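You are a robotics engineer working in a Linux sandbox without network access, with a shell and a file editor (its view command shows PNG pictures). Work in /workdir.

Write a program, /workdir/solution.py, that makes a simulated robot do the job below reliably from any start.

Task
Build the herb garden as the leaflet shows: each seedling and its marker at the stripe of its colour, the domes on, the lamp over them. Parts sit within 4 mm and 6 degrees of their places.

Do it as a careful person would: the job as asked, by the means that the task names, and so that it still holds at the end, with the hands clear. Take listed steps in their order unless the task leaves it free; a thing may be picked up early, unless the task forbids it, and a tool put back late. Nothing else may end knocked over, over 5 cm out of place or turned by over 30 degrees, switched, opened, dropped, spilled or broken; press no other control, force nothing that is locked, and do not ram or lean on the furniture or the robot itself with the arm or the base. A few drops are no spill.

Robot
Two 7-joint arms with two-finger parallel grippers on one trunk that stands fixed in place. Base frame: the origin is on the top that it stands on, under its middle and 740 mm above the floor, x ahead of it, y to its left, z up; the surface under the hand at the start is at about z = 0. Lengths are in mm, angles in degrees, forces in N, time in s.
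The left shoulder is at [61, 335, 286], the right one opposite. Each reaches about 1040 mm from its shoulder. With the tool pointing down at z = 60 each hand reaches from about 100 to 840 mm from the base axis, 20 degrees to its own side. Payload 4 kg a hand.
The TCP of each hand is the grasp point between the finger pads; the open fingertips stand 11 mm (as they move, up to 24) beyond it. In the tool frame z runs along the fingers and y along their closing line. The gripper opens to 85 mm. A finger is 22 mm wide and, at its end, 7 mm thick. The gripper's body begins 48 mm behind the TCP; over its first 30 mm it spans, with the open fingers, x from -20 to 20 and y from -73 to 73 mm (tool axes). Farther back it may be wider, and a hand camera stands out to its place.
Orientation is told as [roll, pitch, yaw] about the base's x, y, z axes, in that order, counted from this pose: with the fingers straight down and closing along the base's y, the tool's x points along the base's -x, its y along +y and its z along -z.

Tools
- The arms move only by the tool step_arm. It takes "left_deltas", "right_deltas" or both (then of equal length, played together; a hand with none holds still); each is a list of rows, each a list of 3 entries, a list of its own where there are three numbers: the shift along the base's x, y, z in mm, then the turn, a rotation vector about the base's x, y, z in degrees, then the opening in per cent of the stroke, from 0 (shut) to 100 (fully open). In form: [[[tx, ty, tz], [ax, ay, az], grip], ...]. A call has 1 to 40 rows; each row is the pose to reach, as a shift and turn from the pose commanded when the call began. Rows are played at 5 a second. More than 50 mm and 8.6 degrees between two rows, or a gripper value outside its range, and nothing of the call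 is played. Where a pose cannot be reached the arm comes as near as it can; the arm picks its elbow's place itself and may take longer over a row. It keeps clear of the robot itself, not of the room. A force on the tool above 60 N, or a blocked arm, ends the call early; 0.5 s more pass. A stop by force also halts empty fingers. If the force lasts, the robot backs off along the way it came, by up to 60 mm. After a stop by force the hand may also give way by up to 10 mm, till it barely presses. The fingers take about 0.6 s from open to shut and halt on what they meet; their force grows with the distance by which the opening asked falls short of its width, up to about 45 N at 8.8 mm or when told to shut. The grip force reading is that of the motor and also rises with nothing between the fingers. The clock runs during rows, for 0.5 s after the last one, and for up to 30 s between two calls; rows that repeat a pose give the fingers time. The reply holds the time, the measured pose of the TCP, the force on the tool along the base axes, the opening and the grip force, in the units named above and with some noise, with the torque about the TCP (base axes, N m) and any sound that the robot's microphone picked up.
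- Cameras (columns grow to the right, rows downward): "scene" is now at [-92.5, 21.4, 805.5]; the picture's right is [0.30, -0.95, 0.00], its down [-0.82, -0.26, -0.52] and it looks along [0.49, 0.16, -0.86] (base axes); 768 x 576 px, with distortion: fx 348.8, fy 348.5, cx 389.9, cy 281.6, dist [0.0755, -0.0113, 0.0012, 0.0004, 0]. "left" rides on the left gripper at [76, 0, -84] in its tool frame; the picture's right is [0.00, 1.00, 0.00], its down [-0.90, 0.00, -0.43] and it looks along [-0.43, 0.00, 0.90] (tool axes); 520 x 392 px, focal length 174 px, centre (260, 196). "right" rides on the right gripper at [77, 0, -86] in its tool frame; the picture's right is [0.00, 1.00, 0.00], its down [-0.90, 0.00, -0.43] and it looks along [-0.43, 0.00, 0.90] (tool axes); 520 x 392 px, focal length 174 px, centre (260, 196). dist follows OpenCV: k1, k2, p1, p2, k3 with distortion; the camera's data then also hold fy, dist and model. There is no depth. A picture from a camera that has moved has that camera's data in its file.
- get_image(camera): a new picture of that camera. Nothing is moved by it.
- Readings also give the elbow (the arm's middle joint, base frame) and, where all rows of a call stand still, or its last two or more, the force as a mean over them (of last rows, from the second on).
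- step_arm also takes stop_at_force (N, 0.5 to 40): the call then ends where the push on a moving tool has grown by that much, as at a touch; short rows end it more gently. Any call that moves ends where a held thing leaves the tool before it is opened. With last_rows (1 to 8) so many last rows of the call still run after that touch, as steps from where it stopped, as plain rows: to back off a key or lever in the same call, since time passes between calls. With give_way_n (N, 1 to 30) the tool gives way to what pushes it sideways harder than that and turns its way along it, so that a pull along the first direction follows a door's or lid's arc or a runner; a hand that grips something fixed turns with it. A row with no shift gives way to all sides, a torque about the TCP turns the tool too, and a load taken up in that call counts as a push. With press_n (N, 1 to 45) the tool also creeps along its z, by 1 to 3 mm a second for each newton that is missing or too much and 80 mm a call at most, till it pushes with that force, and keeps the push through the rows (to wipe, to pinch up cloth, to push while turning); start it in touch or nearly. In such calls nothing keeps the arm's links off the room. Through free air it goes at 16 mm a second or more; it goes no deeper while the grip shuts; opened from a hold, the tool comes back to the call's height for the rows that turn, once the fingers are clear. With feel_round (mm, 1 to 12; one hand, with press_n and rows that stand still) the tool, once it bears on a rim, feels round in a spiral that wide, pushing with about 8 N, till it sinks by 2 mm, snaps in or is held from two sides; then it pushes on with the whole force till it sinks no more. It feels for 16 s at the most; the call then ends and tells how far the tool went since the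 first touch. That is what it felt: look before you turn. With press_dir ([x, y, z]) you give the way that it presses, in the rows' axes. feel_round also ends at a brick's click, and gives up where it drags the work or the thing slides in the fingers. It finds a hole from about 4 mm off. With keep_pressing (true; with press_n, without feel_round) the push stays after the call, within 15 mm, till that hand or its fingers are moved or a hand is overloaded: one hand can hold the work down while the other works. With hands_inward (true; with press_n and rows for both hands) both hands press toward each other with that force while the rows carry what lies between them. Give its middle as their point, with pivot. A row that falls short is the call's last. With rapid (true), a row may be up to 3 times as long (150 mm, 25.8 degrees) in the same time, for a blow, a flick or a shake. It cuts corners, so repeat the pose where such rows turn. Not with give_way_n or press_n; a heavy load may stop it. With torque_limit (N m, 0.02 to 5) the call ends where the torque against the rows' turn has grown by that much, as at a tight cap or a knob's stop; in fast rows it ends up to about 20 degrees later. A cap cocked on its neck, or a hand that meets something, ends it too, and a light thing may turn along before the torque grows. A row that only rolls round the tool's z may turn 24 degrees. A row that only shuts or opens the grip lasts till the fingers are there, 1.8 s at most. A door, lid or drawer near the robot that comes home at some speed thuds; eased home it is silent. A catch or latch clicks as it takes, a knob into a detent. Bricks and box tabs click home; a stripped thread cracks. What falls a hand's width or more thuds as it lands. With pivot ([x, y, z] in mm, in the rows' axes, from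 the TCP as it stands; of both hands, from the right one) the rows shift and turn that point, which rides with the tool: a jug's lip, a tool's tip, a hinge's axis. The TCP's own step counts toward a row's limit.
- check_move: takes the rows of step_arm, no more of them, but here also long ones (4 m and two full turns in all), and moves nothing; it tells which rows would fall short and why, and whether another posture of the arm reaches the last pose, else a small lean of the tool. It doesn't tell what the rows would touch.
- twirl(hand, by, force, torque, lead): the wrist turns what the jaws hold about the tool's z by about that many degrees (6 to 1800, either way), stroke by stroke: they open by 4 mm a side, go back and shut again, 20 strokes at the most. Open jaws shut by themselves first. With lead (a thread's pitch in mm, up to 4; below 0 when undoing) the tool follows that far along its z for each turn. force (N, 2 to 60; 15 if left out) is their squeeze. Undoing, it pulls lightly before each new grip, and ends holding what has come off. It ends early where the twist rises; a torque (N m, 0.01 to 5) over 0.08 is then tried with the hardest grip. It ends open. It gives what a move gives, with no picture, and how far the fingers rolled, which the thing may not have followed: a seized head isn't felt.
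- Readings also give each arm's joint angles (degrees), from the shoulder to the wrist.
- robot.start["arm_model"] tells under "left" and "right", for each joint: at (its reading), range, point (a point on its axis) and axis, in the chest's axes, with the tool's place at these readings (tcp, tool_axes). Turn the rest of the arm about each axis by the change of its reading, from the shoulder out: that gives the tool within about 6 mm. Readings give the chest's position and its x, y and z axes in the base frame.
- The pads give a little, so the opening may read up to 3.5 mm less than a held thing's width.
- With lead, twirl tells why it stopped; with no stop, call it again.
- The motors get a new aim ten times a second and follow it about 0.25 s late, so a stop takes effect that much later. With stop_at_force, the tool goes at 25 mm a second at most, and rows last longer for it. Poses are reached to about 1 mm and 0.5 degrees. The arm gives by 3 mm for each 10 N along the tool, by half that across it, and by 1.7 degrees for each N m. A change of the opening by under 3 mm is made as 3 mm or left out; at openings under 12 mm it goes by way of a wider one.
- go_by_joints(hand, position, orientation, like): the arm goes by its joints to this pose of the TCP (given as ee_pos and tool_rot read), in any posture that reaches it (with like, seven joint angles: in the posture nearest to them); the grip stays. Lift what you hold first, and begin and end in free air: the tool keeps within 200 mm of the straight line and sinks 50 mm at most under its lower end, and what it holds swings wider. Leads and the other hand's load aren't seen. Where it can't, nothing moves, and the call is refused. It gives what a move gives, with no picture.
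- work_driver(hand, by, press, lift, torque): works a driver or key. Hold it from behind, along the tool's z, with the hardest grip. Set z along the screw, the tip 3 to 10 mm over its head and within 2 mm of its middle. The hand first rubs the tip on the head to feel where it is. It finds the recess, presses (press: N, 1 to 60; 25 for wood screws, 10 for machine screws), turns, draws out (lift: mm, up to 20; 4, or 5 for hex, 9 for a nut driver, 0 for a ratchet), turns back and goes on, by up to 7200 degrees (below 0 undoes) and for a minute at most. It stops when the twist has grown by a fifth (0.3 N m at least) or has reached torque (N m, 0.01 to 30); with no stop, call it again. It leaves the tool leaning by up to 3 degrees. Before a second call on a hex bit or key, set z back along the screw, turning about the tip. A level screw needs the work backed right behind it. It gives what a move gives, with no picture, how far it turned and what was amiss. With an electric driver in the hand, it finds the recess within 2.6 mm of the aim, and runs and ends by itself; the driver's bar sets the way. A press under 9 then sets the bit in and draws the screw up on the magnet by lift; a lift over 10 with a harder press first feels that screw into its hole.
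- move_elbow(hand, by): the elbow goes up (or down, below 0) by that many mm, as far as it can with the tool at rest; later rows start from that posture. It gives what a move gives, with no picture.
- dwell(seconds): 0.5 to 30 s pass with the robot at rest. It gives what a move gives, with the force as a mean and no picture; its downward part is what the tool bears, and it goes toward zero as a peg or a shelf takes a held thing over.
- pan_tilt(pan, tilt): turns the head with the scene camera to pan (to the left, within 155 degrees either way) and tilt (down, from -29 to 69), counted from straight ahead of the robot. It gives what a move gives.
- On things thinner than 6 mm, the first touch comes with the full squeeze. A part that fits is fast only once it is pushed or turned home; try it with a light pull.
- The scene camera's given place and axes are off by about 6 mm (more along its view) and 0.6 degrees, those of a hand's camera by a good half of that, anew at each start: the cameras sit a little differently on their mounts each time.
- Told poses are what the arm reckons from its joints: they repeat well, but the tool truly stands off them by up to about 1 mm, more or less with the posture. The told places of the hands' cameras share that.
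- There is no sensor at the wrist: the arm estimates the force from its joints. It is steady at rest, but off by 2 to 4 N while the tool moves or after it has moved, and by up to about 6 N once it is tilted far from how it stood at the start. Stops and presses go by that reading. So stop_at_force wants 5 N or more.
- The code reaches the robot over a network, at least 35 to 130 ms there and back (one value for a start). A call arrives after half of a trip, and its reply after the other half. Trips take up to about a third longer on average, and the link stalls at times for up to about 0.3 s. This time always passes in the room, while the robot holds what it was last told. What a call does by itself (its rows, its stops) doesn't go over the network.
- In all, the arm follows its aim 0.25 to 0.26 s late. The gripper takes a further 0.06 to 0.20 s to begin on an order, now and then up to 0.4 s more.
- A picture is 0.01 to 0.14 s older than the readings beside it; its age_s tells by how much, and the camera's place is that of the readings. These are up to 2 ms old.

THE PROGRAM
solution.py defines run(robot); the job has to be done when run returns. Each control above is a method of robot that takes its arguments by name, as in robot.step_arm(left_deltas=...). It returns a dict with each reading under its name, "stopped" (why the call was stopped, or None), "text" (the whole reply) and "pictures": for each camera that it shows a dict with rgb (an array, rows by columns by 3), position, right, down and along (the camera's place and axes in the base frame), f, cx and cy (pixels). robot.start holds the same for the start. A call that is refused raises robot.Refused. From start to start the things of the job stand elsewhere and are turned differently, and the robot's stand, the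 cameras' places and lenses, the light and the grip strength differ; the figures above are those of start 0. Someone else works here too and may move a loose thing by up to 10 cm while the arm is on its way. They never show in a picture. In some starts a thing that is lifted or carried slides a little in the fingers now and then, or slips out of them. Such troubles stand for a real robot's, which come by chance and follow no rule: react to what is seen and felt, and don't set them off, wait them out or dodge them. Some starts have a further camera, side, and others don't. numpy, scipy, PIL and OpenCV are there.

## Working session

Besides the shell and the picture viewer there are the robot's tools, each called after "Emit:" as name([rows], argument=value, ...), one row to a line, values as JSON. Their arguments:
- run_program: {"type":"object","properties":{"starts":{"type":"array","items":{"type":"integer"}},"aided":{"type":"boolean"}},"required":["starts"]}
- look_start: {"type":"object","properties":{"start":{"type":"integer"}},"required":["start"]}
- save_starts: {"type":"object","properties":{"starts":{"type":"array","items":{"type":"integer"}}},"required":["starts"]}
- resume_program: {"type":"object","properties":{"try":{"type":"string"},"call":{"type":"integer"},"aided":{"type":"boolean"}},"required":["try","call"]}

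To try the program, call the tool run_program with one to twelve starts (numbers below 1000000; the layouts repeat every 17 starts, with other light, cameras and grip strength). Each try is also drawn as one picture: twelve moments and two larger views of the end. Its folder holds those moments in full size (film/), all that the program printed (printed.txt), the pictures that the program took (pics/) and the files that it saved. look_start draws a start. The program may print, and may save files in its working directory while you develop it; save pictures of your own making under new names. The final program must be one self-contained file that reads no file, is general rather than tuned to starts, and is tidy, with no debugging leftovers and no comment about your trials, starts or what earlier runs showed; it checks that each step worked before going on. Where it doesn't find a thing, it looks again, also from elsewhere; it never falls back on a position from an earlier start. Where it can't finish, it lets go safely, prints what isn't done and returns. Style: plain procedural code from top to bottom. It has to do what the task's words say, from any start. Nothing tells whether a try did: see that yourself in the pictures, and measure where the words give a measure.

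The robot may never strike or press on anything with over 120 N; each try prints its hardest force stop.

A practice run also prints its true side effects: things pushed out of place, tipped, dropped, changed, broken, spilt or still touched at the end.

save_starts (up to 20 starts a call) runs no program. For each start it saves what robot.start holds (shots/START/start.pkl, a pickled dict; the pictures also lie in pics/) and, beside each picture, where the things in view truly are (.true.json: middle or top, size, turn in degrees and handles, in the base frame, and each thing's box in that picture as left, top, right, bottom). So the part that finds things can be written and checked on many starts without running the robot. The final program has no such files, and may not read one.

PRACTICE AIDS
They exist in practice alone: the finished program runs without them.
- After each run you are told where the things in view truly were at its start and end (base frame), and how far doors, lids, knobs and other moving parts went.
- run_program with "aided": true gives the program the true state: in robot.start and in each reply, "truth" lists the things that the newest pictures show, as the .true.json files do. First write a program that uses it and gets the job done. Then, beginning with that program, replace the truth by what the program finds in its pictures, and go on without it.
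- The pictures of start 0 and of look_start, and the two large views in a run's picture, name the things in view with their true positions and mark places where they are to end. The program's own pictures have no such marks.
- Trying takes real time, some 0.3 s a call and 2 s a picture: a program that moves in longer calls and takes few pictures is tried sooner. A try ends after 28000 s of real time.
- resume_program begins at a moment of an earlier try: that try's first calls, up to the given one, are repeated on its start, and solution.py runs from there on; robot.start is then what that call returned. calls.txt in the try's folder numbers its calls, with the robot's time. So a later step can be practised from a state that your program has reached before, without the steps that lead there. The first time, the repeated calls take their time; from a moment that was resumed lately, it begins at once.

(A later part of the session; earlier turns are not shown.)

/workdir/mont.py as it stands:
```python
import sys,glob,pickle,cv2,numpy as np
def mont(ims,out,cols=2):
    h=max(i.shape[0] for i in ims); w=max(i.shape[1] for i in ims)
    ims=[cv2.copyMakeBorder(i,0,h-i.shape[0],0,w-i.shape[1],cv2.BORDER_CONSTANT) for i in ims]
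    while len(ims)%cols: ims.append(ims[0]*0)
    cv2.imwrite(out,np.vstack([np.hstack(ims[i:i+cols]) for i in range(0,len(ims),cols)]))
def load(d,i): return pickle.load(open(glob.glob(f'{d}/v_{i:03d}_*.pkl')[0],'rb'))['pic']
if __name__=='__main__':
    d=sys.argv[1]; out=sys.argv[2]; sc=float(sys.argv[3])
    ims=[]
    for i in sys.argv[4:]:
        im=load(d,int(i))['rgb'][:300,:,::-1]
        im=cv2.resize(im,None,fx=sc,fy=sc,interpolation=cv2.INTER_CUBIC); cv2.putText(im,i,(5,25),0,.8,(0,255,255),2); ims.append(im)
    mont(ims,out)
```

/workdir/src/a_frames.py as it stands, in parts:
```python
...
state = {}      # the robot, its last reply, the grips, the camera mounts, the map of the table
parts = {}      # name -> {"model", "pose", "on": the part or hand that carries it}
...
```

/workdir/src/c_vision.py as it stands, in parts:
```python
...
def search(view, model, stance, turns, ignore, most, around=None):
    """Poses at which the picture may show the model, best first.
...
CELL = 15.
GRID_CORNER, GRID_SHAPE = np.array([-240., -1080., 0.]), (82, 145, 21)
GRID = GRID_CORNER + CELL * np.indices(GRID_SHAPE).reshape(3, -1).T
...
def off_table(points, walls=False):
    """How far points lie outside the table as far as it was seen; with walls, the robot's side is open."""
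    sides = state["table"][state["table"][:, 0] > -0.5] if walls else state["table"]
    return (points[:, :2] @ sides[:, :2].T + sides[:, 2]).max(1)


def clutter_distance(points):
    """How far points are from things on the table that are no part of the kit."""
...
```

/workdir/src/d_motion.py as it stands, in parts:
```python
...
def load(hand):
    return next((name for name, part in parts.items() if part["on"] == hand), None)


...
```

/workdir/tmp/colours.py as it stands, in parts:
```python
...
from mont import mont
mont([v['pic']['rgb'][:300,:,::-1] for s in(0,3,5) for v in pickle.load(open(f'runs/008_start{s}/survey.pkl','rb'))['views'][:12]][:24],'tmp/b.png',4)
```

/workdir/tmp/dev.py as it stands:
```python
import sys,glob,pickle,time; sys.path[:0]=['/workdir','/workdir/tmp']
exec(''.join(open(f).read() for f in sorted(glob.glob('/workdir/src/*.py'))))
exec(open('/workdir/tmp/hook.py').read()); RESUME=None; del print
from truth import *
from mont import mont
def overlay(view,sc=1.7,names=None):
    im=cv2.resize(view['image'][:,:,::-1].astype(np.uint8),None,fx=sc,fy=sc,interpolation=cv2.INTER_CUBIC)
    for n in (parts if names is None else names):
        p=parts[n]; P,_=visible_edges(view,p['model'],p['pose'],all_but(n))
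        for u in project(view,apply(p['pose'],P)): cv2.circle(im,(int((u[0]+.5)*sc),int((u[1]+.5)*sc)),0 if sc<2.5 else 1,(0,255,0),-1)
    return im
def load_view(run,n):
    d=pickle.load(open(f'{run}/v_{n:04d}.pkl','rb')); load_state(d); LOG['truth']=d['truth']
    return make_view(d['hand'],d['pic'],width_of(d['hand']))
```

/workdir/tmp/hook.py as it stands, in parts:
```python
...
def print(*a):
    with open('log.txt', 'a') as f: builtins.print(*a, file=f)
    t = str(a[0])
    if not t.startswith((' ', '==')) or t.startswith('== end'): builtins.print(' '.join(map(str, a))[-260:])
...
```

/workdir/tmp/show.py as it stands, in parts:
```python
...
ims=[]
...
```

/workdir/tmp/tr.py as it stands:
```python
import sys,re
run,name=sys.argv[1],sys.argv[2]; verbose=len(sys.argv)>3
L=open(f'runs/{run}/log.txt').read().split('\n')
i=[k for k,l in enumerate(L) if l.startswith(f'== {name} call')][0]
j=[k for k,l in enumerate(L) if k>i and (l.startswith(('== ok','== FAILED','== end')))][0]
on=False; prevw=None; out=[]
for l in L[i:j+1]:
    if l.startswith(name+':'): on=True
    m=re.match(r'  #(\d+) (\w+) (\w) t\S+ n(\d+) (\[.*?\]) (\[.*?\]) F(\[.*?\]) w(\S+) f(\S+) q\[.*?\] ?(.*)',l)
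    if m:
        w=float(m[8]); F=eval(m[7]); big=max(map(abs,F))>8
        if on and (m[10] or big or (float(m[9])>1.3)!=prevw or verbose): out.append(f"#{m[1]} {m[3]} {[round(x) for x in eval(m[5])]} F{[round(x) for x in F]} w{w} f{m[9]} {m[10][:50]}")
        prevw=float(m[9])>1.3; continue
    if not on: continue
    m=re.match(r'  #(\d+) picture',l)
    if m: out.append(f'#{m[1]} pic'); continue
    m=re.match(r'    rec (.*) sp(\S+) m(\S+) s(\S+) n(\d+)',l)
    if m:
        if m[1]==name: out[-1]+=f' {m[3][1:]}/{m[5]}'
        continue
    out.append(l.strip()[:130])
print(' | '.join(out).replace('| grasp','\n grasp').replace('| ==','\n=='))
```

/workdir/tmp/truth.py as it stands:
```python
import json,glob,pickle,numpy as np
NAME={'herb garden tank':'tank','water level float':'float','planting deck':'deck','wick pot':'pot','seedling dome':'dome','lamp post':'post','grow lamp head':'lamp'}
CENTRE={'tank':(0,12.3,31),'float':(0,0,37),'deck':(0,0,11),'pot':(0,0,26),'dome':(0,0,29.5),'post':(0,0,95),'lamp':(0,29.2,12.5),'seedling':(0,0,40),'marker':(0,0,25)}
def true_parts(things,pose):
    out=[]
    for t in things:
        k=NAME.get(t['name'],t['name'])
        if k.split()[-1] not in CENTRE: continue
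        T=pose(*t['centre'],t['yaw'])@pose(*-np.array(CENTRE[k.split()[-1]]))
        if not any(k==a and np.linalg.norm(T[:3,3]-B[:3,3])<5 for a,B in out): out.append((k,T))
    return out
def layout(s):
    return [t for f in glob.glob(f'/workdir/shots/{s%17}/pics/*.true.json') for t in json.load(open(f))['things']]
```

```bash
cd /workdir; python3 tmp/tr.py 030_start200 float 2>&1 | tail -5; sed -n 60,330p runs/030_start200/log.txt | grep -v "picture\|rec " | cut -c1-170
```

```text
 grasp post c2 left [16, 420, 172, -100, 0, 0] at [0, 0, 166] w14+16 0.1s | #548 pic | #551 pic | #553 l [464, 445, 173] F[0, -1, 0] w14.0 f24.3  | #557 pic | held post [0.8, 0.82, 0.82] d[0.9, -0.3, 0.9, 0.0, 0.2, -0.0] | #560 pic | held post [0.83, 0.82, 0.84] d[0.8, -0.2, 0.8, 0.0, 0.1, -0.0] | #562 l [358, 89, 186] F[1, -1, -2] w14.0 f24.9 stopped in row 20 (left hand): the force on the to | depth 0 [ 0.8 -0.3 -0.7  0.   0.  -0.2] True | #563 l [358, 90, 186] F[0, -1, -3] w24.1 f0.1  | #565 pic 
== lamp call 565 t 1075 wall 1999 
 grasp lamp c1 left [-26, 471, 27, 23, 0, 0] at [0, 62, 28] w25+16 0.7s | #568 pic | #571 pic | #573 l [483, 128, 28] F[0, 0, -2] w24.8 f24.2  | #576 pic | held lamp [0.99, 0.99, 0.99] d[-0.4, -0.2, 0.6, -0.0, 0.6, 0.1] | #579 pic | held lamp [0.9, 0.9, 0.9] d[-0.3, -0.2, 0.6, -0.0, 0.6, 0.1] | aside from [355.  90. 245.] | #581 pic | held lamp [0.98, 0.98, 0.98] d[-0.1, -0.2, 0.7, -0.0, 0.7, 0.0] | aside seen True | #584 l [358, 90, 218] F[-2, -2, -3] w24.8 f24.8 stopped in row 12 (left hand): the force on the to | depth 0 [ 0.5  0.1 -0.4 -0.  -0.2 -0.1] True | #585 l [358, 90, 218] F[-2, -2, -3] w35.3 f0.1  | #587 pic 
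== inspect call 587 | #589 pic | #592 pic | The herb garden is built. 
== end t 1124 wall 2117
  #57 step l t140 n7 [583.0, 496.6, 339.8] [0.0, -13.9, 58.5] F[-0.6, -0.9, -1.9] w22.8 f0.1 q[1, 26, 23, 70, -1, 75, 140] 
  #58 step l t142 n7 [610.7, 475.6, 131.9] [-0.1, -15.3, 51.2] F[0.6, -2.3, 0.8] w22.8 f0.1 q[3, 38, 20, 90, -4, 41, 143] 
  #60 step l t144 n1 [610.0, 476.3, 131.4] [-0.2, -15.2, 51.2] F[-0.2, -2.2, -1.1] w22.8 f0.0 q[3, 38, 20, 90, -4, 41, 143] 
  #61 step l t146 n9 [610.2, 476.0, 89.8] [0.1, -14.9, 51.1] F[1.1, -1.4, -0.9] w22.8 f0.1 q[2, 42, 18, 92, -4, 36, 143] 
  #63 step l t147 n2 [610.5, 475.9, 86.8] [0.1, -14.9, 51.1] F[2.4, -2.0, -2.1] w22.8 f0.0 q[2, 42, 18, 92, -4, 36, 143] 
  #64 step l t148 n2 [610.4, 475.9, 86.7] [0.1, -14.9, 50.6] F[0.7, -0.7, -2.2] w6.6 f25.0 q[1, 42, 18, 92, -4, 36, 143] 
  #65 step l t150 n6 [610.0, 475.9, 146.6] [0.1, -14.8, 50.6] F[0.7, -1.4, -2.4] w6.6 f24.1 q[2, 37, 20, 89, -3, 44, 144] 
  #66 step l t153 n8 [593.4, 303.6, 189.5] [0.0, -15.0, 32.6] F[0.5, 0.2, -1.0] w0.0 f19.9 q[18, 29, 15, 93, 3, 47, 140] stopped in row 8 (left hand): the held thing left
float: it has slipped out of the fingers
  #67 step l t155 n6 [593.1, 304.2, 250.0] [-0.1, -14.9, 32.6] F[0.5, -2.5, -1.3] w0.0 f20.1 q[18, 25, 14, 87, 4, 56, 140] 
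  #68 step l t158 n11 [455.8, 346.0, 250.2] [-0.1, -11.9, 92.3] F[1.4, -0.9, -2.8] w84.7 f0.1 q[28, 17, 28, 100, 5, 65, 84] 
  #69 step l t161 n11 [421.3, 305.6, 250.0] [0.0, -7.0, 173.7] F[-0.4, -1.6, -1.9] w84.7 f0.0 q[35, 18, 42, 100, -11, 73, 16] 
  #70 step l t164 n11 [456.4, 305.8, 250.0] [0.0, -2.6, -104.4] F[0.5, -1.2, -1.5] w84.7 f0.0 q[46, 23, 62, 100, -24, 71, -53] 
  #71 step l t166 n10 [583.8, 327.7, 227.1] [-0.3, 0.1, -60.1] F[0.4, 0.8, -2.2] w84.7 f0.0 q[33, 44, 65, 78, -40, 83, -90] 
  #73 step l t168 n2 [583.6, 327.7, 280.5] [-0.1, 0.1, -60.0] F[0.6, -1.7, -1.7] w84.7 f0.0 q[32, 41, 66, 71, -37, 89, -92] 
  #74 go_b l t172 n0 [583.9, 328.2, 280.3] [-0.4, 0.3, -60.0] F[-1.4, -0.5, -2.5] w84.7 f0.1 q[1, 31, 2, 69, -1, 80, -120] 
  #75 step l t175 n10 [555.4, 257.4, 279.9] [-0.2, -4.1, -134.7] F[-0.2, -0.8, -2.3] w84.7 f0.1 q[-3, 30, -16, 72, 5, 81, -57] 
  #76 step l t177 n10 [513.1, 243.8, 280.5] [0.0, -8.5, 151.4] F[-0.1, -1.6, -2.1] w84.7 f0.1 q[-6, 32, -32, 74, 17, 87, 3] 
  #77 move l t178 n0 [513.1, 243.3, 280.5] [0.0, -8.5, 151.5] F[0.0, -1.6, -2.1] w84.7 f0.0 q[-3, 31, -27, 74, 14, 87, 5] 
  #78 step l t181 n9 [536.5, 242.0, 280.7] [0.0, -12.3, 84.5] F[-0.6, -0.9, -0.8] w84.7 f0.1 q[-5, 32, -39, 77, 31, 84, 60] 
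  #79 move l t183 n0 [536.4, 243.0, 279.9] [-0.1, -12.2, 84.7] F[1.2, 0.1, -4.2] w84.7 f0.1 q[12, 27, -9, 78, 16, 79, 71] 
  #80 step l t185 n9 [572.8, 200.8, 219.4] [0.0, -15.0, 40.1] F[-0.5, -2.4, -1.7] w84.7 f0.0 q[11, 30, -16, 86, 25, 60, 103] 
  #82 step l t189 n4 [538.1, 257.1, 214.4] [-0.1, -15.0, 40.1] F[0.4, -1.2, -0.1] w84.7 f0.1 q[5, 24, -17, 97, 24, 54, 107] 
  #84 step l t192 n10 [480.3, 326.9, 214.1] [-0.3, -14.9, 114.3] F[-0.9, -1.5, -1.7] w84.7 f0.0 q[10, 26, 0, 93, 13, 70, 51] 
  #85 step l t194 n9 [460.4, 302.0, 214.2] [0.0, -15.1, -178.8] F[-0.9, -0.3, -1.6] w84.7 f0.1 q[11, 29, 12, 89, -6, 78, 1] 
  #86 step l t197 n9 [532.3, 283.0, 214.3] [-0.2, -15.0, -111.9] F[0.6, 0.2, -2.3] w84.7 f0.1 q[12, 32, 25, 84, -26, 76, -49] 
  #87 step l t199 n9 [615.2, 334.2, 172.1] [0.2, -15.2, -60.1] F[0.7, -1.5, -2.4] w84.7 f0.0 q[12, 39, 34, 85, -40, 64, -86] 
    grasp float no pinch
    grasp float DRAG left [10, 537, 52, 95, 30, 0] by [-39.0, 39.0, 0.0] lean 30 0.1s
  #89 step l t204 n6 [499.4, 273.1, 207.8] [0.2, -25.0, -69.9] F[0.1, -1.4, -0.8] w0.0 f20.3 q[14, 22, 32, 108, -44, 59, -70] 
  #90 step l t206 n6 [628.8, 274.9, 123.8] [-0.3, -30.2, -75.1] F[1.0, -0.2, -1.9] w0.0 f20.5 q[5, 46, 26, 85, -55, 66, -60] 
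  #91 step l t207 n4 [627.8, 275.3, 77.4] [0.0, -30.2, -75.1] F[0.5, 0.5, -2.3] w0.0 f19.8 q[3, 50, 24, 87, -58, 61, -55] 
  #92 step l t211 n13 [628.1, 275.6, 50.8] [0.0, -30.2, -75.1] F[0.5, -0.5, -2.0] w0.0 f19.8 q[3, 52, 23, 88, -60, 59, -53] stopped in row 13 (left hand): the force on th
  #93 step l t212 n3 [628.2, 274.8, 49.1] [0.0, -30.2, -75.1] F[0.8, 0.2, -1.4] w0.0 f15.2 q[3, 52, 23, 88, -60, 59, -53] 
  #94 step l t215 n12 [589.3, 313.8, 48.7] [0.1, -30.2, -75.1] F[-1.7, -1.3, -1.0] w0.0 f20.8 q[-2, 50, 22, 95, -60, 58, -46] 
  #95 step l t217 n7 [589.8, 313.5, 118.8] [0.1, -30.1, -75.2] F[0.1, -2.5, -3.1] w0.0 f20.0 q[0, 43, 25, 92, -54, 64, -53] 
  #96 step l t219 n7 [610.1, 345.9, 214.6] [0.0, -14.7, -79.9] F[-0.9, -1.1, -2.7] w85.0 f0.0 q[8, 39, 34, 75, -36, 77, -70] 
  #98 step l t222 n10 [521.2, 312.0, 221.0] [0.3, -14.6, -139.4] F[1.4, -3.3, -2.0] w85.0 f0.0 q[9, 34, 21, 80, -19, 82, -25] 
  #99 step l t225 n9 [484.9, 335.5, 220.4] [-0.2, -14.9, 153.8] F[-0.3, -1.0, -0.7] w85.0 f0.0 q[9, 30, 8, 85, 2, 79, 25] 
  #100 step l t227 n9 [528.3, 324.5, 220.6] [0.0, -14.8, 87.0] F[-0.3, 0.4, -2.6] w85.0 f0.1 q[7, 27, -4, 90, 18, 67, 74] 
  #101 step l t230 n9 [561.0, 224.0, 219.9] [0.2, -15.1, 19.8] F[-1.0, 1.5, -1.7] w85.0 f0.0 q[2, 26, -23, 94, 25, 53, 125] 
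  #103 step l t233 n2 [560.4, 224.2, 280.2] [0.0, -15.1, 20.0] F[-0.1, -1.9, -2.8] w85.0 f0.1 q[0, 23, -25, 88, 22, 62, 129] 
  #104 go_b l t235 n0 [561.0, 224.2, 280.2] [0.4, -15.2, 19.8] F[0.6, -1.3, -0.5] w85.0 f0.0 q[16, 21, -2, 88, 12, 60, 137] 
  #105 step l t236 n4 [551.7, 245.5, 213.7] [-0.1, -15.1, 19.9] F[-1.2, -1.6, -1.3] w85.0 f0.1 q[13, 23, -2, 98, 13, 47, 137] 
  #107 step l t240 n10 [532.9, 333.8, 222.4] [0.0, -14.7, 79.7] F[-1.1, -2.9, -1.4] w85.0 f0.0 q[19, 26, 15, 91, 9, 62, 91] 
  #108 step l t243 n9 [494.9, 349.7, 221.7] [0.0, -15.4, 146.0] F[0.8, -1.4, -2.2] w85.0 f0.0 q[21, 32, 29, 84, -6, 79, 42] 
  #109 step l t245 n9 [531.3, 319.9, 221.2] [-0.4, -15.1, -146.7] F[0.5, -0.7, -2.5] w85.0 f0.2 q[18, 40, 41, 75, -28, 89, -10] 
  #110 step l t248 n9 [643.4, 350.7, 221.9] [0.2, -14.9, -80.1] F[-0.4, -0.9, -2.7] w85.0 f0.1 q[14, 47, 52, 66, -50, 88, -66] 
    grasp float no pinch
    grasp float DRAG left [10, 537, 50, 95, 30, 0] by [-39.0, 39.0, 0.0] lean 30 0.1s
  #112 step l t252 n2 [642.9, 350.8, 280.0] [0.4, -14.9, -80.2] F[1.3, 0.2, -2.5] w0.0 f19.8 q[12, 45, 52, 59, -48, 95, -70] 
  #113 go_b l t255 n0 [643.3, 350.9, 280.7] [0.0, -14.7, -80.2] F[-0.3, -0.3, -1.6] w0.0 f20.3 q[-9, 39, 1, 57, -16, 84, -88] 
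  #114 step l t257 n8 [484.2, 270.6, 280.6] [0.1, -24.7, -76.6] F[-0.8, -0.7, -4.3] w0.0 f20.2 q[-10, 16, -1, 99, -27, 66, -83] 
  #115 step l t260 n7 [629.7, 271.3, 124.1] [-0.1, -30.3, -74.9] F[2.5, -0.6, -2.3] w0.0 f20.3 q[-12, 44, -4, 85, -35, 54, -74] 
  #116 step l t261 n4 [629.8, 271.0, 75.2] [0.0, -30.3, -74.9] F[-0.5, 0.1, -2.7] w0.0 f20.1 q[-13, 49, -5, 86, -37, 48, -70] 
  #117 step l t264 n13 [629.5, 271.3, 50.1] [0.0, -30.3, -74.9] F[-0.1, -1.8, -0.1] w0.0 f20.1 q[-13, 51, -5, 87, -38, 46, -67] stopped in row 13 (left hand): the force o
  #118 step l t266 n3 [629.7, 271.8, 49.9] [0.1, -30.3, -74.9] F[-1.7, -1.3, 4.4] w0.0 f20.3 q[-13, 51, -5, 87, -38, 46, -67] 
  #119 step l t269 n12 [590.8, 310.4, 47.1] [0.1, -30.3, -74.9] F[-0.5, -0.9, -0.5] w0.0 f19.5 q[-19, 49, -6, 94, -38, 44, -61] 
  #120 step l t271 n7 [590.8, 309.7, 117.1] [0.1, -30.2, -74.9] F[1.1, -1.9, -4.0] w0.0 f20.2 q[-17, 42, -4, 92, -36, 52, -67] 
  #121 step l t273 n7 [611.3, 342.7, 215.2] [-0.4, -14.7, -80.1] F[1.0, -2.1, -2.2] w85.0 f0.1 q[-7, 37, 4, 74, -18, 71, -83] 
  #123 step l t276 n10 [523.3, 310.5, 220.6] [-0.2, -14.3, -139.6] F[-0.1, -0.6, -1.0] w85.0 f0.0 q[-8, 34, -7, 78, -5, 80, -38] 
  #124 step l t279 n9 [489.6, 333.8, 220.6] [-0.1, -14.8, 153.3] F[-0.4, -2.1, -2.6] w85.0 f0.0 q[-9, 32, -21, 83, 16, 81, 12] 
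  #125 step l t281 n9 [533.5, 320.0, 220.0] [0.0, -14.8, 86.8] F[-1.5, -1.6, -2.2] w85.0 f0.1 q[-11, 32, -35, 88, 34, 73, 61] 
  #126 move l t282 n0 [533.5, 319.8, 220.1] [-0.1, -14.8, 87.0] F[0.8, -1.4, 0.1] w85.0 f0.0 q[-7, 31, -28, 88, 30, 71, 64] 
  #127 step l t285 n9 [565.3, 219.0, 220.4] [0.0, -15.0, 19.9] F[-0.7, -1.3, -1.0] w85.0 f0.0 q[-12, 32, -46, 93, 40, 59, 113] 
  #128 move l t287 n0 [565.2, 218.8, 220.5] [0.0, -15.0, 20.0] F[0.3, -0.4, -3.2] w85.0 f0.0 q[-2, 28, -30, 93, 29, 55, 121] 
  #130 step l t288 n2 [564.7, 218.5, 280.1] [-0.1, -15.0, 20.0] F[0.3, 0.2, -1.9] w85.0 f0.1 q[-3, 25, -32, 86, 26, 64, 126] 
  #131 go_b l t290 n0 [565.0, 218.4, 280.2] [0.0, -14.9, 20.0] F[-1.0, 0.1, -1.4] w85.0 f0.1 q[16, 21, -2, 87, 11, 60, 137] 
  #132 step l t292 n7 [605.6, 252.4, 227.4] [-0.1, 0.1, 39.8] F[0.0, -1.3, -3.0] w85.0 f0.1 q[8, 36, 0, 70, 0, 74, 132] 
  #134 step l t295 n7 [699.2, 261.1, 176.6] [-0.6, -15.3, 19.6] F[-5.4, -1.3, 6.3] w85.8 f0.0 q[9, 42, -1, 72, 10, 53, 146] 
  #136 step l t301 n11 [613.3, 303.8, 221.7] [0.0, -12.0, 79.1] F[1.3, -1.5, -1.4] w85.0 f0.0 q[17, 37, 15, 72, 3, 71, 94] 
  #137 step l t304 n10 [529.6, 259.7, 227.7] [-0.1, -8.1, 152.4] F[-0.7, -2.8, -2.9] w85.0 f0.1 q[28, 33, 30, 80, -12, 78, 30] 
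  #138 step l t307 n10 [521.8, 224.5, 227.3] [0.1, -3.7, -133.7] F[0.3, -0.7, -2.6] w85.0 f0.0 q[40, 32, 47, 87, -27, 74, -35] 
  #139 step l t309 n10 [507.3, 241.7, 227.3] [0.3, 0.1, -60.0] F[0.6, -0.8, -3.2] w85.0 f0.1 q[53, 37, 69, 93, -35, 75, -98] 
  #140 move l t311 n0 [507.6, 242.1, 227.4] [0.3, 0.2, -60.1] F[-0.4, -1.7, -1.9] w85.0 f0.0 q[32, 26, 31, 92, -14, 66, -118] 
  #142 step l t315 n10 [552.1, 244.8, 227.8] [0.4, 0.2, -134.3] F[0.7, -1.1, -2.5] w85.0 f0.0 q[18, 29, 12, 83, -7, 68, -50] 
  #143 step l t318 n10 [594.7, 251.1, 227.5] [0.0, -0.1, 151.2] F[-0.3, -1.2, -0.9] w85.0 f0.2 q[6, 35, -5, 72, 3, 73, 18] 
  #144 step l t320 n10 [637.2, 260.8, 227.1] [0.0, 0.0, 77.2] F[-0.2, 0.2, -3.1] w85.0 f0.1 q[-3, 43, -22, 61, 15, 79, 87] 
  #145 step l t323 n9 [659.1, 265.2, 134.3] [-0.4, 0.0, 39.7] F[-2.6, -1.9, -1.2] w86.1 f0.8 q[-7, 51, -28, 65, 23, 69, 120] 
  #146 move l t325 n0 [659.0, 265.9, 133.7] [-0.4, 0.0, 39.7] F[-4.7, -2.1, 0.3] w85.8 f0.2 q[4, 48, -4, 65, 3, 66, 133] 
    grasp float PINCH c24 left [-6, 586, 27, -16, 0, 0] at [0, 14, 6] w25+16 4.1s
  #148 step l t334 n9 [649.8, 269.3, 133.8] [0.0, 0.1, 106.4] F[-0.5, -0.7, -1.3] w40.9 f0.1 q[11, 47, 11, 68, -9, 66, 74] 
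  #149 step l t336 n9 [642.4, 270.7, 124.9] [0.2, 0.2, 157.9] F[-1.2, 0.3, -2.0] w40.9 f0.1 q[17, 47, 23, 71, -19, 65, 29] 
  #151 step l t338 n1 [643.6, 270.8, 124.6] [-0.3, -0.1, 156.9] F[0.5, 1.1, -2.5] w40.9 f0.1 q[17, 48, 23, 71, -18, 65, 30] 
  #152 step l t341 n19 [645.0, 271.3, 87.9] [-0.3, 2.2, 156.5] F[-1.5, -1.1, 1.0] w40.9 f0.0 q[17, 49, 21, 76, -20, 57, 32] stopped in row 11 (left hand): the force on th
  #153 step l t343 n6 [644.6, 270.9, 147.4] [-0.2, 1.7, 156.5] F[-0.2, -1.7, -2.4] w40.9 f0.2 q[17, 45, 22, 71, -18, 65, 30] 
float: the fingers met something on the way down
  #154 step l t345 n6 [644.5, 271.7, 207.7] [-0.2, 1.8, 156.5] F[0.9, -1.8, -1.5] w40.9 f0.1 q[16, 42, 23, 66, -16, 74, 28] 
  #155 step l t347 n7 [649.3, 252.1, 226.5] [0.0, -0.3, 120.1] F[-0.7, 0.5, -1.6] w84.7 f0.0 q[14, 43, 16, 58, -10, 80, 59] 
  #157 step l t350 n9 [634.5, 257.1, 226.6] [-0.2, -0.3, -175.7] F[-0.3, 0.0, -2.6] w84.7 f0.1 q[22, 42, 30, 63, -20, 80, 2] 
  #158 step l t353 n9 [627.1, 261.3, 134.7] [0.1, -0.3, -140.1] F[0.2, 0.8, -3.0] w85.0 f0.0 q[25, 47, 37, 74, -29, 68, -27] 
    grasp float PINCH c33 left [-6, 586, 27, -17, 0, 0] at [0, 14, 6] w25+16 4.1s
  #160 step l t362 n6 [637.0, 268.7, 134.1] [0.2, -0.2, 178.0] F[-1.9, 0.2, -1.3] w41.3 f0.0 q[19, 47, 26, 72, -20, 66, 10] 
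  #161 step l t363 n5 [642.7, 270.7, 125.2] [0.1, -0.2, 157.0] F[1.4, -0.6, -0.6] w41.3 f0.1 q[16, 47, 21, 70, -17, 65, 29] 
  #163 step l t366 n1 [643.3, 269.7, 124.7] [-0.2, 0.2, 156.6] F[1.3, -1.8, -0.2] w41.3 f0.1 q[17, 47, 21, 71, -17, 65, 29] 
  #164 step l t368 n19 [644.2, 271.4, 85.5] [-0.6, 2.3, 156.8] F[-1.2, -1.9, -0.4] w41.3 f0.2 q[16, 49, 20, 76, -18, 56, 30] stopped in row 11 (left hand): the force on t
  #165 step l t370 n6 [644.4, 271.1, 145.1] [-0.5, 1.9, 156.8] F[0.8, -0.5, -0.7] w41.3 f0.0 q[16, 45, 21, 72, -16, 64, 29] 
float: the fingers met something on the way down
  #166 step l t372 n6 [643.9, 271.3, 204.2] [-0.5, 1.8, 156.8] F[-1.1, 0.7, -2.0] w41.3 f0.0 q[16, 42, 21, 66, -15, 73, 27] 
  #167 step l t374 n7 [649.0, 251.9, 226.7] [0.2, -0.3, 119.8] F[1.7, -1.1, -2.6] w85.0 f0.1 q[14, 43, 14, 58, -9, 80, 58] 
  #169 step l t378 n11 [616.1, 185.6, 226.7] [0.1, -6.3, -158.7] F[-0.2, -0.1, -0.9] w85.0 f0.0 q[26, 46, 30, 57, -24, 88, -21] 
  #170 step l t381 n10 [645.0, 87.7, 225.9] [0.0, -11.9, -84.5] F[0.9, 0.1, -2.0] w85.0 f0.0 q[34, 48, 42, 56, -42, 84, -94] 
  #171 step l t383 n10 [694.0, 70.4, 155.9] [2.5, -16.8, -39.8] F[-15.8, 2.1, 29.1] w82.9 f0.1 q[43, 54, 50, 67, -51, 62, -133] 
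  #172 step l t390 n31 [648.7, 251.7, 202.6] [-2.5, 1.6, 119.7] F[-0.1, -2.4, -2.2] w85.0 f0.0 q[14, 41, 12, 66, -8, 71, 58] 
float: the left hand did not arrive: it is held up
  #173 step l t392 n6 [648.3, 251.7, 262.6] [-2.5, 1.6, 119.7] F[-0.2, 0.3, -1.1] w85.0 f0.0 q[13, 39, 12, 59, -8, 80, 58] 
  #174 step l t395 n10 [606.2, 236.3, 262.1] [-1.7, -5.1, -167.9] F[-0.8, -1.1, -2.3] w85.0 f0.1 q[22, 41, 28, 58, -18, 90, -10] 
  #175 step l t398 n9 [619.7, 160.1, 262.8] [-0.7, -11.0, -103.2] F[0.3, -0.3, -2.1] w85.0 f0.0 q[28, 44, 39, 57, -36, 91, -72] 
  #176 step l t400 n9 [676.7, 137.0, 214.0] [-0.1, -15.1, -60.3] F[3.5, 0.4, -0.8] w85.0 f0.0 q[32, 48, 46, 63, -47, 76, -109] 
  #178 step l t404 n10 [573.7, 140.9, 214.1] [0.2, -15.1, -134.8] F[2.0, -0.8, -0.4] w85.0 f0.1 q[27, 44, 31, 64, -32, 88, -43] 
  #179 step l t406 n10 [553.6, 228.5, 214.3] [0.0, -15.2, 151.4] F[-0.1, -1.4, -2.7] w85.0 f0.1 q[22, 42, 18, 65, -6, 89, 22] 
  #180 step l t409 n9 [625.9, 261.1, 213.3] [0.3, -14.8, 84.4] F[-1.1, -0.9, -2.4] w85.0 f0.0 q[18, 41, 6, 65, 11, 76, 80] 
  #181 step l t411 n9 [673.1, 224.0, 136.1] [-0.9, -15.4, 39.6] F[-8.2, -3.5, 8.6] w83.6 f0.1 q[14, 44, -4, 75, 19, 53, 114] 
  #183 step l t417 n10 [616.2, 267.3, 208.0] [0.2, -14.7, 92.2] F[0.9, -1.3, -1.5] w85.0 f0.0 q[18, 41, 7, 66, 10, 77, 73] 
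  #184 step l t420 n10 [543.5, 211.2, 214.0] [-0.7, -15.3, 166.2] F[-0.1, -0.5, -1.1] w85.0 f0.0 q[24, 42, 20, 66, -11, 90, 9] 
  #185 step l t422 n9 [579.4, 133.5, 213.7] [-0.2, -15.0, -127.0] F[-1.2, 0.7, -2.5] w85.0 f0.1 q[28, 44, 31, 65, -34, 86, -50] 
  #186 step l t425 n9 [676.6, 136.0, 214.0] [-0.1, -15.1, -59.8] F[0.0, -2.6, -0.8] w85.0 f0.2 q[32, 48, 45, 63, -47, 76, -109] 
  #188 step l t429 n10 [573.7, 139.6, 213.9] [0.1, -15.5, -134.4] F[-0.4, 0.5, -0.4] w85.0 f0.1 q[27, 44, 30, 64, -32, 88, -44] 
  #189 step l t432 n10 [553.2, 227.9, 214.0] [0.1, -15.0, 151.3] F[0.0, -0.1, -2.5] w85.0 f0.1 q[23, 42, 19, 65, -7, 89, 22] 
  #190 step l t434 n9 [626.0, 261.3, 213.6] [0.0, -15.2, 84.5] F[-1.1, 0.3, -2.9] w85.0 f0.0 q[18, 41, 7, 66, 11, 76, 80] 
  #191 step l t436 n9 [674.2, 223.8, 137.7] [-0.9, -15.4, 39.6] F[-10.1, -4.5, 9.2] w83.6 f0.1 q[13, 44, -4, 74, 19, 53, 114] 
  #193 step l t442 n5 [684.2, 176.1, 207.2] [0.9, -14.7, 40.5] F[0.5, -1.7, -2.2] w85.0 f0.0 q[18, 46, -4, 58, 17, 71, 114] 
  #195 step l t445 n6 [702.3, 335.0, 220.4] [0.0, -14.9, 20.1] F[0.0, -1.3, -1.4] w85.0 f0.1 q[-4, 40, -13, 67, 17, 60, 149] 
    grasp float PINCH c42 left [-6, 584, 27, -17, 0, 0] at [0, 14, 8] w25+16 4.7s
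  #197 step l t455 n8 [643.3, 336.7, 221.1] [-0.1, -8.6, 77.5] F[-1.5, -0.8, -2.0] w40.9 f0.1 q[5, 40, 2, 65, 7, 74, 98] 
  #198 step l t457 n8 [629.9, 285.0, 221.1] [0.0, -2.3, 135.2] F[-0.6, -0.8, -2.2] w40.9 f0.1 q[11, 41, 12, 63, -6, 78, 44] 
  #199 step l t460 n7 [640.4, 271.2, 125.7] [-0.2, 0.0, 156.9] F[-0.7, -0.2, -2.5] w40.9 f0.1 q[14, 46, 16, 71, -13, 64, 26] 
  #201 step l t461 n1 [642.4, 271.6, 125.9] [-0.2, 0.0, 156.9] F[0.2, -1.1, -2.2] w40.9 f0.0 q[14, 47, 16, 71, -13, 64, 26] 
  #202 step l t464 n20 [642.2, 271.4, 83.6] [-0.2, 0.8, 156.9] F[-2.0, 1.2, -1.3] w40.9 f0.0 q[13, 49, 15, 74, -13, 57, 27] stopped in row 12 (left hand): the force on th
  #203 step l t466 n6 [641.8, 271.8, 142.4] [-0.1, 0.0, 156.8] F[0.3, -0.6, -1.8] w40.9 f0.1 q[13, 46, 15, 70, -12, 66, 26] 
float: the fingers met something on the way down
  #204 step l t468 n6 [641.5, 271.4, 202.8] [0.0, 0.0, 156.8] F[-0.5, -0.3, -3.9] w40.9 f0.1 q[13, 42, 16, 64, -11, 75, 24] 
  #205 step l t470 n7 [647.1, 252.6, 227.3] [-0.1, -0.2, 119.9] F[0.1, -1.4, -2.7] w84.7 f0.1 q[10, 42, 6, 59, -4, 79, 55] 
  #207 step l t474 n10 [455.5, 277.2, 226.6] [0.1, -0.6, 148.5] F[0.7, -1.6, -0.8] w84.7 f0.1 q[17, 17, 12, 102, -4, 62, 28] 
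  #208 step l t477 n10 [455.9, 274.5, 227.0] [0.1, -0.3, -141.4] F[-0.3, -1.8, -3.9] w84.7 f0.0 q[28, 18, 27, 102, -9, 62, -37] 
  #209 step l t479 n9 [648.7, 246.9, 132.0] [-0.1, -0.4, -120.1] F[-1.3, -1.4, -0.3] w84.7 f0.0 q[20, 49, 26, 68, -21, 68, -54] 
    grasp float PINCH c54 left [-6, 584, 28, -20, 0, 0] at [0, 14, 6] w25+16 5.0s
  #211 step l t489 n8 [454.8, 276.6, 131.7] [0.2, -0.3, -134.3] F[0.8, -1.4, -2.2] w41.3 f0.0 q[25, 26, 24, 111, -15, 46, -38] 
  #212 step l t492 n8 [458.3, 288.3, 131.9] [-0.1, -0.2, 168.6] F[-1.2, -0.5, -1.1] w41.3 f0.2 q[12, 25, 9, 110, -5, 45, 11] 
  #213 step l t494 n8 [640.7, 271.5, 124.9] [0.2, -0.1, 154.4] F[-2.0, -1.1, -2.4] w41.3 f0.1 q[9, 46, 6, 71, -5, 64, 24] 
  #215 step l t495 n1 [642.1, 271.6, 125.4] [0.1, 0.1, 156.9] F[2.0, -1.7, -1.3] w41.3 f0.0 q[9, 46, 7, 71, -6, 63, 21] 
  #216 step l t498 n19 [642.1, 271.7, 79.5] [0.1, 1.6, 156.8] F[-1.2, -1.2, 0.1] w41.3 f0.1 q[8, 49, 6, 75, -6, 55, 22] stopped in row 12 (left hand): the force on the to
  #217 step l t500 n6 [641.3, 271.7, 138.9] [-0.2, 0.2, 156.8] F[-1.7, -0.5, -3.7] w41.3 f0.0 q[9, 45, 6, 70, -5, 65, 21] 
float: the fingers met something on the way down
  #218 step l t502 n6 [641.2, 272.0, 199.1] [-0.2, 0.2, 156.8] F[-1.5, -1.2, -2.8] w41.3 f0.0 q[9, 42, 6, 65, -4, 73, 20] 
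  #219 step l t504 n7 [647.1, 252.7, 226.9] [0.1, -0.7, 120.3] F[-0.5, -1.8, -1.6] w84.7 f0.1 q[7, 43, -2, 58, 2, 80, 51] 
  #221 step l t508 n11 [454.0, 277.9, 226.3] [0.2, -1.1, 157.4] F[-0.9, -0.5, -0.5] w84.7 f0.0 q[10, 18, 3, 101, -1, 62, 16] 
  #222 step l t511 n11 [456.4, 280.6, 226.7] [0.0, -0.6, -122.2] F[0.7, 0.0, -3.8] w84.7 f0.1 q[22, 18, 20, 102, -7, 62, -57] 
  #223 step l t514 n10 [666.6, 259.5, 141.2] [1.1, -0.3, -99.9] F[-3.6, 1.2, 4.8] w85.0 f1.8 q[16, 49, 21, 64, -17, 69, -76] 
    grasp float PINCH c57 left [-2, 507, 29, 156, 15, 0] at [0, 15, 3] w25+16 4.8s
  #225 step l t523 n7 [632.0, 252.2, 134.7] [-0.8, -9.5, -52.9] F[-0.9, -1.7, -3.4] w41.3 f0.1 q[19, 43, 28, 81, -32, 59, -109] 
  #226 step l t525 n6 [639.3, 272.1, 125.0] [0.2, -15.3, -26.3] F[0.2, -1.1, -2.1] w41.3 f0.0 q[22, 41, 33, 91, -40, 46, -126] 
  #228 step l t526 n1 [639.9, 272.0, 124.4] [0.2, -15.2, -23.7] F[0.1, -2.2, -1.8] w41.3 f0.0 q[23, 41, 34, 91, -40, 46, -128] 
  #229 step l t531 n19 [639.7, 273.5, 35.6] [-0.3, -14.9, -23.7] F[-1.5, 1.9, 2.7] w41.6 f0.8 q[19, 49, 27, 94, -48, 35, -120] 
  #231 step l t532 n3 [639.0, 274.3, 33.2] [0.0, -15.1, -23.2] F[-7.8, 4.6, 10.0] w42.0 f0.9 q[19, 49, 27, 95, -48, 34, -120] 
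  #232 step l t534 n2 [639.4, 270.7, 26.4] [0.6, -15.1, -23.1] F[0.1, 0.0, -2.2] w24.8 f24.5 q[20, 49, 26, 95, -49, 33, -121] 
  #233 step l t536 n6 [638.4, 270.8, 85.4] [0.2, -14.8, -23.0] F[0.0, -2.0, -2.5] w24.8 f24.5 q[22, 44, 32, 93, -44, 41, -126] 
    held float [0.71, 0.69, 0.86] d[-2.7, 0.1, 1.7, 0.0, -7.7, 0.0] SLID
    grasp float MEET c20 at [340, 90, 320] leans 62 45 own 0 q [-58, 82, -35] [-30, 29, -8] w7+16 1.5s
  #235 step l t540 n9 [640.0, 265.2, 319.8] [0.8, -17.6, -28.3] F[1.0, -1.1, -2.1] w24.8 f24.9 q[26, 29, 40, 74, -30, 70, -137] 
  #236 step l t543 n8 [573.6, 158.3, 320.3] [7.7, -39.0, -74.7] F[0.3, -0.1, -2.8] w24.8 f24.9 q[15, 19, 21, 96, -51, 60, -80] 
```

```bash
cd /workdir; cat tmp/show.py; ls runs/030_start200/pics | head -8; ls runs/030_start200/film; python3 tmp/show.py runs/030_start200 1.0 0 0 520 392 3 135 147 156 168 182 192
```

```text
exec(open('/workdir/tmp/dev.py').read())
# show.py run scale x0 y0 x1 y1 n n n ...  (n with suffix r = raw)
run=sys.argv[1]; sc=float(sys.argv[2]); x0,y0,x1,y1=[int(int(a)*sc) for a in sys.argv[3:7]]
ims=[]
for a in sys.argv[7:]:
    v=load_view(run,int(a.rstrip('r'))); im=overlay(v,sc,[] if a.endswith('r') else None)[y0:y1,x0:x1].copy()
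    cv2.putText(im,a,(5,20),0,.7,(0,255,255),2); ims.append(im)
mont(ims,'tmp/a.png',max(1,min(len(ims),1700//(x1-x0))))
000_left.json
000_left.png
000_right.json
000_right.png
000_scene.json
000_scene.png
004_left.json
004_left.png
00_0s.png
01_72s.png
02_100s.png
03_148s.png
04_211s.png
05_261s.png
06_372s.png
07_466s.png
08_647s.png
09_893s.png
10_991s.png
11_1124s.pngTraceback (most recent call last):
  File "/workdir/tmp/show.py", line 6, in <module>
    v=load_view(run,int(a.rstrip('r'))); im=overlay(v,sc,[] if a.endswith('r') else None)[y0:y1,x0:x1].copy()
  File "<string>", line 14, in load_view
  File "<string>", line 345, in make_view
KeyError: 'left'
```

```bash
cd /workdir; sed -n 1,540p src/c_vision.py | grep -n "^def \|^# ---"; sed -n '/^# -* the table/,$p' src/c_vision.py | head -150
```

```text
1:# ---------------------------------------------------------------- pictures
7:def classify(image):
25:def told_camera(picture):
31:def make_view(hand, picture, width):
43:def camera(view):
47:def project(view, points):
53:def rays_of(view, pixels):
57:def on_level(view, rays, z):
63:def lookup(mask, pixels):
70:def disc(radius):
74:def fill(canvas, pixels, value):
79:def paint(view, model, T, canvas, corner=(0, 0), scale=1.):
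89:def silhouettes(view, names):
96:def explained(view, names):
102:# ---------------------------------------------------------------- fitting a model to edges
104:def outline(model, eye):
128:def depths(points, eye, model, T, shrink=0.):
144:def in_sight(view, points, others):
155:def visible_edges(view, model, T, others):
164:def probe(view, model, T, others, reach):
187:def probe_all(views, model, T, others, reach):
193:def jacobian(edges, F):
199:def nearest_edges(edges, reach):
211:def best_jump(edges, J, spread):
225:def fit(views, model, start, spread, others=(), frame=None):
256:def colour_share(view, model, T, others=()):
268:def all_but(name):
272:def carried():
276:def top(name):
280:# ---------------------------------------------------------------- searching a picture
282:def corners_of(model):
286:def hub_of(model):
290:def match(view, model, T, masks, leeway):
321:def pyramids(view, model, ignore=False):
330:def search(view, model, stance, turns, ignore, most, around=None):
364:def triangulate(views, model, masks, T):
380:def rating(item):
384:def turned_about(T, hub, turn):
389:def alike(model, A, B, turns):
394:# ---------------------------------------------------------------- the map of free space
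401:def carve(view):
419:def table_sides(seen):
428:def off_table(points, walls=False):
434:def clutter_distance(points):
447:# ---------------------------------------------------------------- taking stock
455:def share_in_sight(view, model, T, others):
461:def evidence(views, model, T):
474:def names_of(kind):
478:def take_stock(views):
498:def adjust(views, tolerance):
529:def calibrate(views):
```

```bash
cd /workdir; sed -n 1,100p src/c_vision.py; sed -n 394,446p src/c_vision.py; cat tmp/dev.py
```

```text
# ---------------------------------------------------------------- pictures

ROWS = 300          # farther down, a hand's picture shows only the gripper
HAIR = np.array([0.5, 0.5])


def classify(image):
    """Masks of the materials, from each pixel's colour relative to the table's."""
    logs = np.log(cv2.GaussianBlur(image, (0, 0), 0.7) + 6)
    tints = np.stack([logs[..., 0] - logs[..., 1], logs[..., 2] - logs[..., 1], logs.mean(2)], -1)
    red, blue = tints[::2, ::2, 0], tints[::2, ::2, 1]
    brown = (red > 0.17) & (red < 0.44) & (abs(blue + 0.75 * red) < 0.12)
    table = np.median(tints[::2, ::2][brown], 0) if brown.sum() > 500 else np.array([0.3, -0.22, 4.5])
    a, b, light = np.moveaxis(tints - table, -1, 0)
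    c = b + 0.75 * a
    return {"table": (a > -0.17) & (a < 0.12) & (c > -0.11) & (c < 0.14) & (light < 0.65) & (light > -1.),
            "wood": (a > -0.18) & (a < 0.15) & (c < -0.11) & (b > -0.58) & (b < -0.06),
            "clay": (a > 0.12) & (b < -0.3 * a), "orange": (a > 0.06) & (b < -0.11),
            "red": (a > 0.2) & (b > -0.3 * a), "purple": (b > 0.32) & (a > -0.2),
            "yellow": (b < -0.5) & (a > -0.25) & (a < 0.1), "green": (a < -0.3) & (b > -0.13) & (b < 0.11),
            "white": (a > -0.42) & (a < -0.14) & (b > 0.08) & (light > 0.45),
            "clear": (a > -0.45) & (a < -0.19) & (b > 0.09) & (b < 0.32) & (light > -0.1)}


def told_camera(picture):
    T = np.eye(4)
    T[:3] = np.array([picture["right"], picture["down"], picture["along"], picture["position"]]).T
    return T


def make_view(hand, picture, width):
    image = picture["rgb"][:ROWS].astype(np.float32)
    told = told_camera(picture)
    view = dict(hand=hand, image=image, told=told, f=picture["f"], tool=told @ state["tool_in_camera"][hand],
                centre=np.array([picture["cx"], picture["cy"]]) - HAIR, masks=classify(image))
    fingers = np.zeros(image.shape[:2], np.uint8)
    for span in sum(finger_spans(width), []):
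        fill(fingers, project(view, apply(view["tool"], list(itertools.product(*span)))), 1)
    view["clear"] = cv2.dilate(fingers, disc(2 if state["calibrated"] else 8)) == 0
    return view


def camera(view):
    return view["told"] @ state["mount"][view["hand"]]


def project(view, points):
    C = camera(view)
    local = (points - C[:3, 3]) @ C[:3, :3]
    return local[:, :2] / np.maximum(local[:, 2:], 5.) * view["f"] + view["centre"]


def rays_of(view, pixels):
    return unit(np.c_[(pixels - view["centre"]) / view["f"], np.ones(len(pixels))]) @ camera(view)[:3, :3].T


def on_level(view, rays, z):
    """Where rays from the camera meet the level z."""
    eye = camera(view)[:3, 3]
    return eye + rays * (z - eye[2]) / np.minimum(rays[:, 2:], -0.05)


def lookup(mask, pixels):
    """A mask's values at these pixels; false outside the picture."""
    u, v = np.round(pixels).astype(int).T
    inside = (u >= 2) & (v >= 2) & (u < mask.shape[1] - 2) & (v < mask.shape[0] - 2)
    return inside & mask[v * inside, u * inside]


def disc(radius):
    return cv2.getStructuringElement(cv2.MORPH_ELLIPSE, (2 * radius + 1, 2 * radius + 1))


def fill(canvas, pixels, value):
    hull = cv2.convexHull(np.round(np.clip(pixels, -3000, 3000) * 8).astype(np.int32))
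    cv2.fillConvexPoly(canvas, hull, int(value), shift=3)


def paint(view, model, T, canvas, corner=(0, 0), scale=1.):
    """Draw each piece's number, counted from 1, the nearest last."""
    eye = apply(inverse(T), camera(view)[:3, 3])
    order = sorted(range(len(model)), key=lambda i: ("planes" not in model[i], -norm(model[i]["middle"] - eye)))
    for i in order:
        if "planes" in model[i] or (model[i]["colour"] and eye[2] > model[i]["middle"][2]):
            fill(canvas, (project(view, apply(T, model[i]["corners"])) + HAIR) / scale - HAIR - corner, i + 1)
    return canvas


def silhouettes(view, names):
    canvas = np.zeros(view["clear"].shape, np.uint8)
    for name in names:
        paint(view, parts[name]["model"], parts[name]["pose"], canvas)
    return canvas > 0


def explained(view, names):
    """The pixels that show these parts in their own colours."""
    own = [silhouettes(view, [name]) & view["masks"].get(parts[name]["model"][0]["colour"], True) for name in names]
    return np.any(own, axis=0)

# ---------------------------------------------------------------- the map of free space

CELL = 15.
GRID_CORNER, GRID_SHAPE = np.array([-240., -1080., 0.]), (82, 145, 21)
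GRID = GRID_CORNER + CELL * np.indices(GRID_SHAPE).reshape(3, -1).T


def carve(view):
    """Mark as free all space through which the view sees the table or a known part."""
    C = camera(view)
    known = cv2.dilate(silhouettes(view, parts).astype(np.uint8), disc(2)) > 0
    known &= cv2.dilate(silhouettes(view, carried()).astype(np.uint8), disc(4)) == 0
    for key, mask in (("bare", view["masks"]["table"]), ("free", view["masks"]["table"] | known)):
        mask = cv2.morphologyEx((mask & view["clear"]).astype(np.uint8), cv2.MORPH_CLOSE, disc(1))
        left = np.flatnonzero(~state[key] & ((GRID[:, 2] == 0) | (key == "free")))
        left = left[((GRID[left] - C[:3, 3]) @ C[:3, 2] > 20) & (unit(GRID[left] - C[:3, 3])[:, 2] < -0.4)]
        state[key][left] = lookup(cv2.morphologyEx(mask, cv2.MORPH_OPEN, disc(3)) > 0, project(view, GRID[left]))
    bare = ndimage.binary_opening(state["bare"].reshape(GRID_SHAPE)[:, :, 0], iterations=2)
    labels, count = ndimage.label(ndimage.binary_dilation(bare, iterations=3))
    if count:
        table = bare & (labels == 1 + np.argmax(np.bincount(labels.ravel())[1:]))
        state["table"] = table_sides(GRID_CORNER[:2] + CELL * np.argwhere(table))
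    state["clutter"] = None


def table_sides(seen):
    """The sides of the rectangle that these points fill; stray patches at its far sides are cut off."""
    sides = ConvexHull(cv2.boxPoints(cv2.minAreaRect(seen.astype(np.float32)))).equations
    for side in sides:
        strips = np.bincount(np.round(-(seen @ side[:2] + side[2]) / CELL).astype(int))
        side[2] += CELL * np.argmax(strips > 0.25 * strips.max()) * (side[0] > -0.5)
    return sides


def off_table(points, walls=False):
    """How far points lie outside the table as far as it was seen; with walls, the robot's side is open."""
    sides = state["table"][state["table"][:, 0] > -0.5] if walls else state["table"]
    return (points[:, :2] @ sides[:, :2].T + sides[:, 2]).max(1)


def clutter_distance(points):
    """How far points are from things on the table that are no part of the kit."""
    if state["clutter"] is None:
        filled = (~state["free"] & (off_table(GRID) < -CELL)).reshape(GRID_SHAPE)
        filled[:, :, 0] = ndimage.binary_opening(filled[:, :, 0], np.ones((2, 2)))
        for z in range(1, GRID_SHAPE[2]):
            filled[:, :, z] &= ndimage.binary_dilation(filled[:, :, z - 1]) if z % 2 else filled[:, :, z - 1]
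        state["clutter"] = (ndimage.distance_transform_edt(~filled) - 0.5) * CELL
    index = (points - GRID_CORNER) / CELL
    above = np.maximum(index[:, 2] - GRID_SHAPE[2] + 1, 0) * CELL
    return ndimage.map_coordinates(state["clutter"], index.T, order=1, mode="nearest") + above


import sys,glob,pickle,time; sys.path[:0]=['/workdir','/workdir/tmp']
exec(''.join(open(f).read() for f in sorted(glob.glob('/workdir/src/*.py'))))
exec(open('/workdir/tmp/hook.py').read()); RESUME=None; del print
from truth import *
from mont import mont
def overlay(view,sc=1.7,names=None):
    im=cv2.resize(view['image'][:,:,::-1].astype(np.uint8),None,fx=sc,fy=sc,interpolation=cv2.INTER_CUBIC)
    for n in (parts if names is None else names):
        p=parts[n]; P,_=visible_edges(view,p['model'],p['pose'],all_but(n))
        for u in project(view,apply(p['pose'],P)): cv2.circle(im,(int((u[0]+.5)*sc),int((u[1]+.5)*sc)),0 if sc<2.5 else 1,(0,255,0),-1)
    return im
def load_view(run,n):
    d=pickle.load(open(f'{run}/v_{n:04d}.pkl','rb')); load_state(d); LOG['truth']=d['truth']
    return make_view(d['hand'],d['pic'],width_of(d['hand']))
```

View /workdir/runs/030_start200/film/06_372s.png

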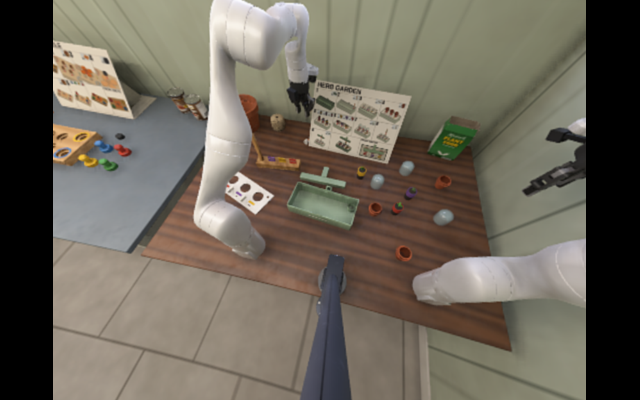

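```bash
cd /workdir; cat > tmp/t50.py <<'E'
exec(open('/workdir/tmp/dev.py').read())
run=sys.argv[1]; ims=[]
for n in map(int,sys.argv[2:]):
    v=load_view(run,n); clutter_distance(np.zeros((1,3)))
    h=(state['clutter']<0).sum(2)*CELL
    im=cv2.applyColorMap(np.clip(h*255/315,0,255).astype(np.uint8),cv2.COLORMAP_JET); im[h==0]=40
    im[(off_table(GRID).reshape(GRID_SHAPE)[:,:,0]>0)]=0
    im=cv2.resize(im[::-1,::-1],None,fx=5,fy=5,interpolation=cv2.INTER_NEAREST)
    cv2.putText(im,str(n),(5,20),0,.7,(0,255,255),2); ims.append(im)
    print(n,state['table'].round(2).tolist(), parts['float']['pose'][:3,3].round())
mont(ims,'tmp/b.png',2)
E
python3 tmp/t50.py runs/030_start200 59 72 88 168; python3 tmp/show.py runs/030_start200 1.0 0 0 520 300 72 81 88 135 147 168 177 182 192; python3 - <<'E'
import json,glob
f=sorted(glob.glob('/workdir/shots/*/pics/*scene*.true.json'))
import re
for g in f:
    s=int(re.search(r'shots/(\d+)',g)[1])
    if s%17==200%17: 
        d=json.load(open(g)); print(g); print([x for x in (d if isinstance(d,list) else d.get('things',d)) if 'leaf' in str(x).lower()]); break
E
```

```text
59 [[-0.0, -1.0, -570.0], [1.0, -0.0, -780.0], [-1.0, 0.0, -60.0], [-0.0, 1.0, -735.0]] [612. 478.   0.]
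72 [[-0.0, -1.0, -570.0], [1.0, -0.0, -780.0], [-1.0, 0.0, -60.0], [-0.0, 1.0, -735.0]] [596. 305.   0.]
88 [[-0.0, -1.0, -570.0], [1.0, -0.0, -780.0], [-1.0, 0.0, -60.0], [-0.0, 1.0, -735.0]] [622. 269.  15.]
168 [[-0.0, -1.0, -570.0], [1.0, -0.0, -780.0], [-1.0, 0.0, -60.0], [-0.0, 1.0, -735.0]] [636. 274.  15.]
/workdir/shots/13/pics/000_scene.true.json
[]
```

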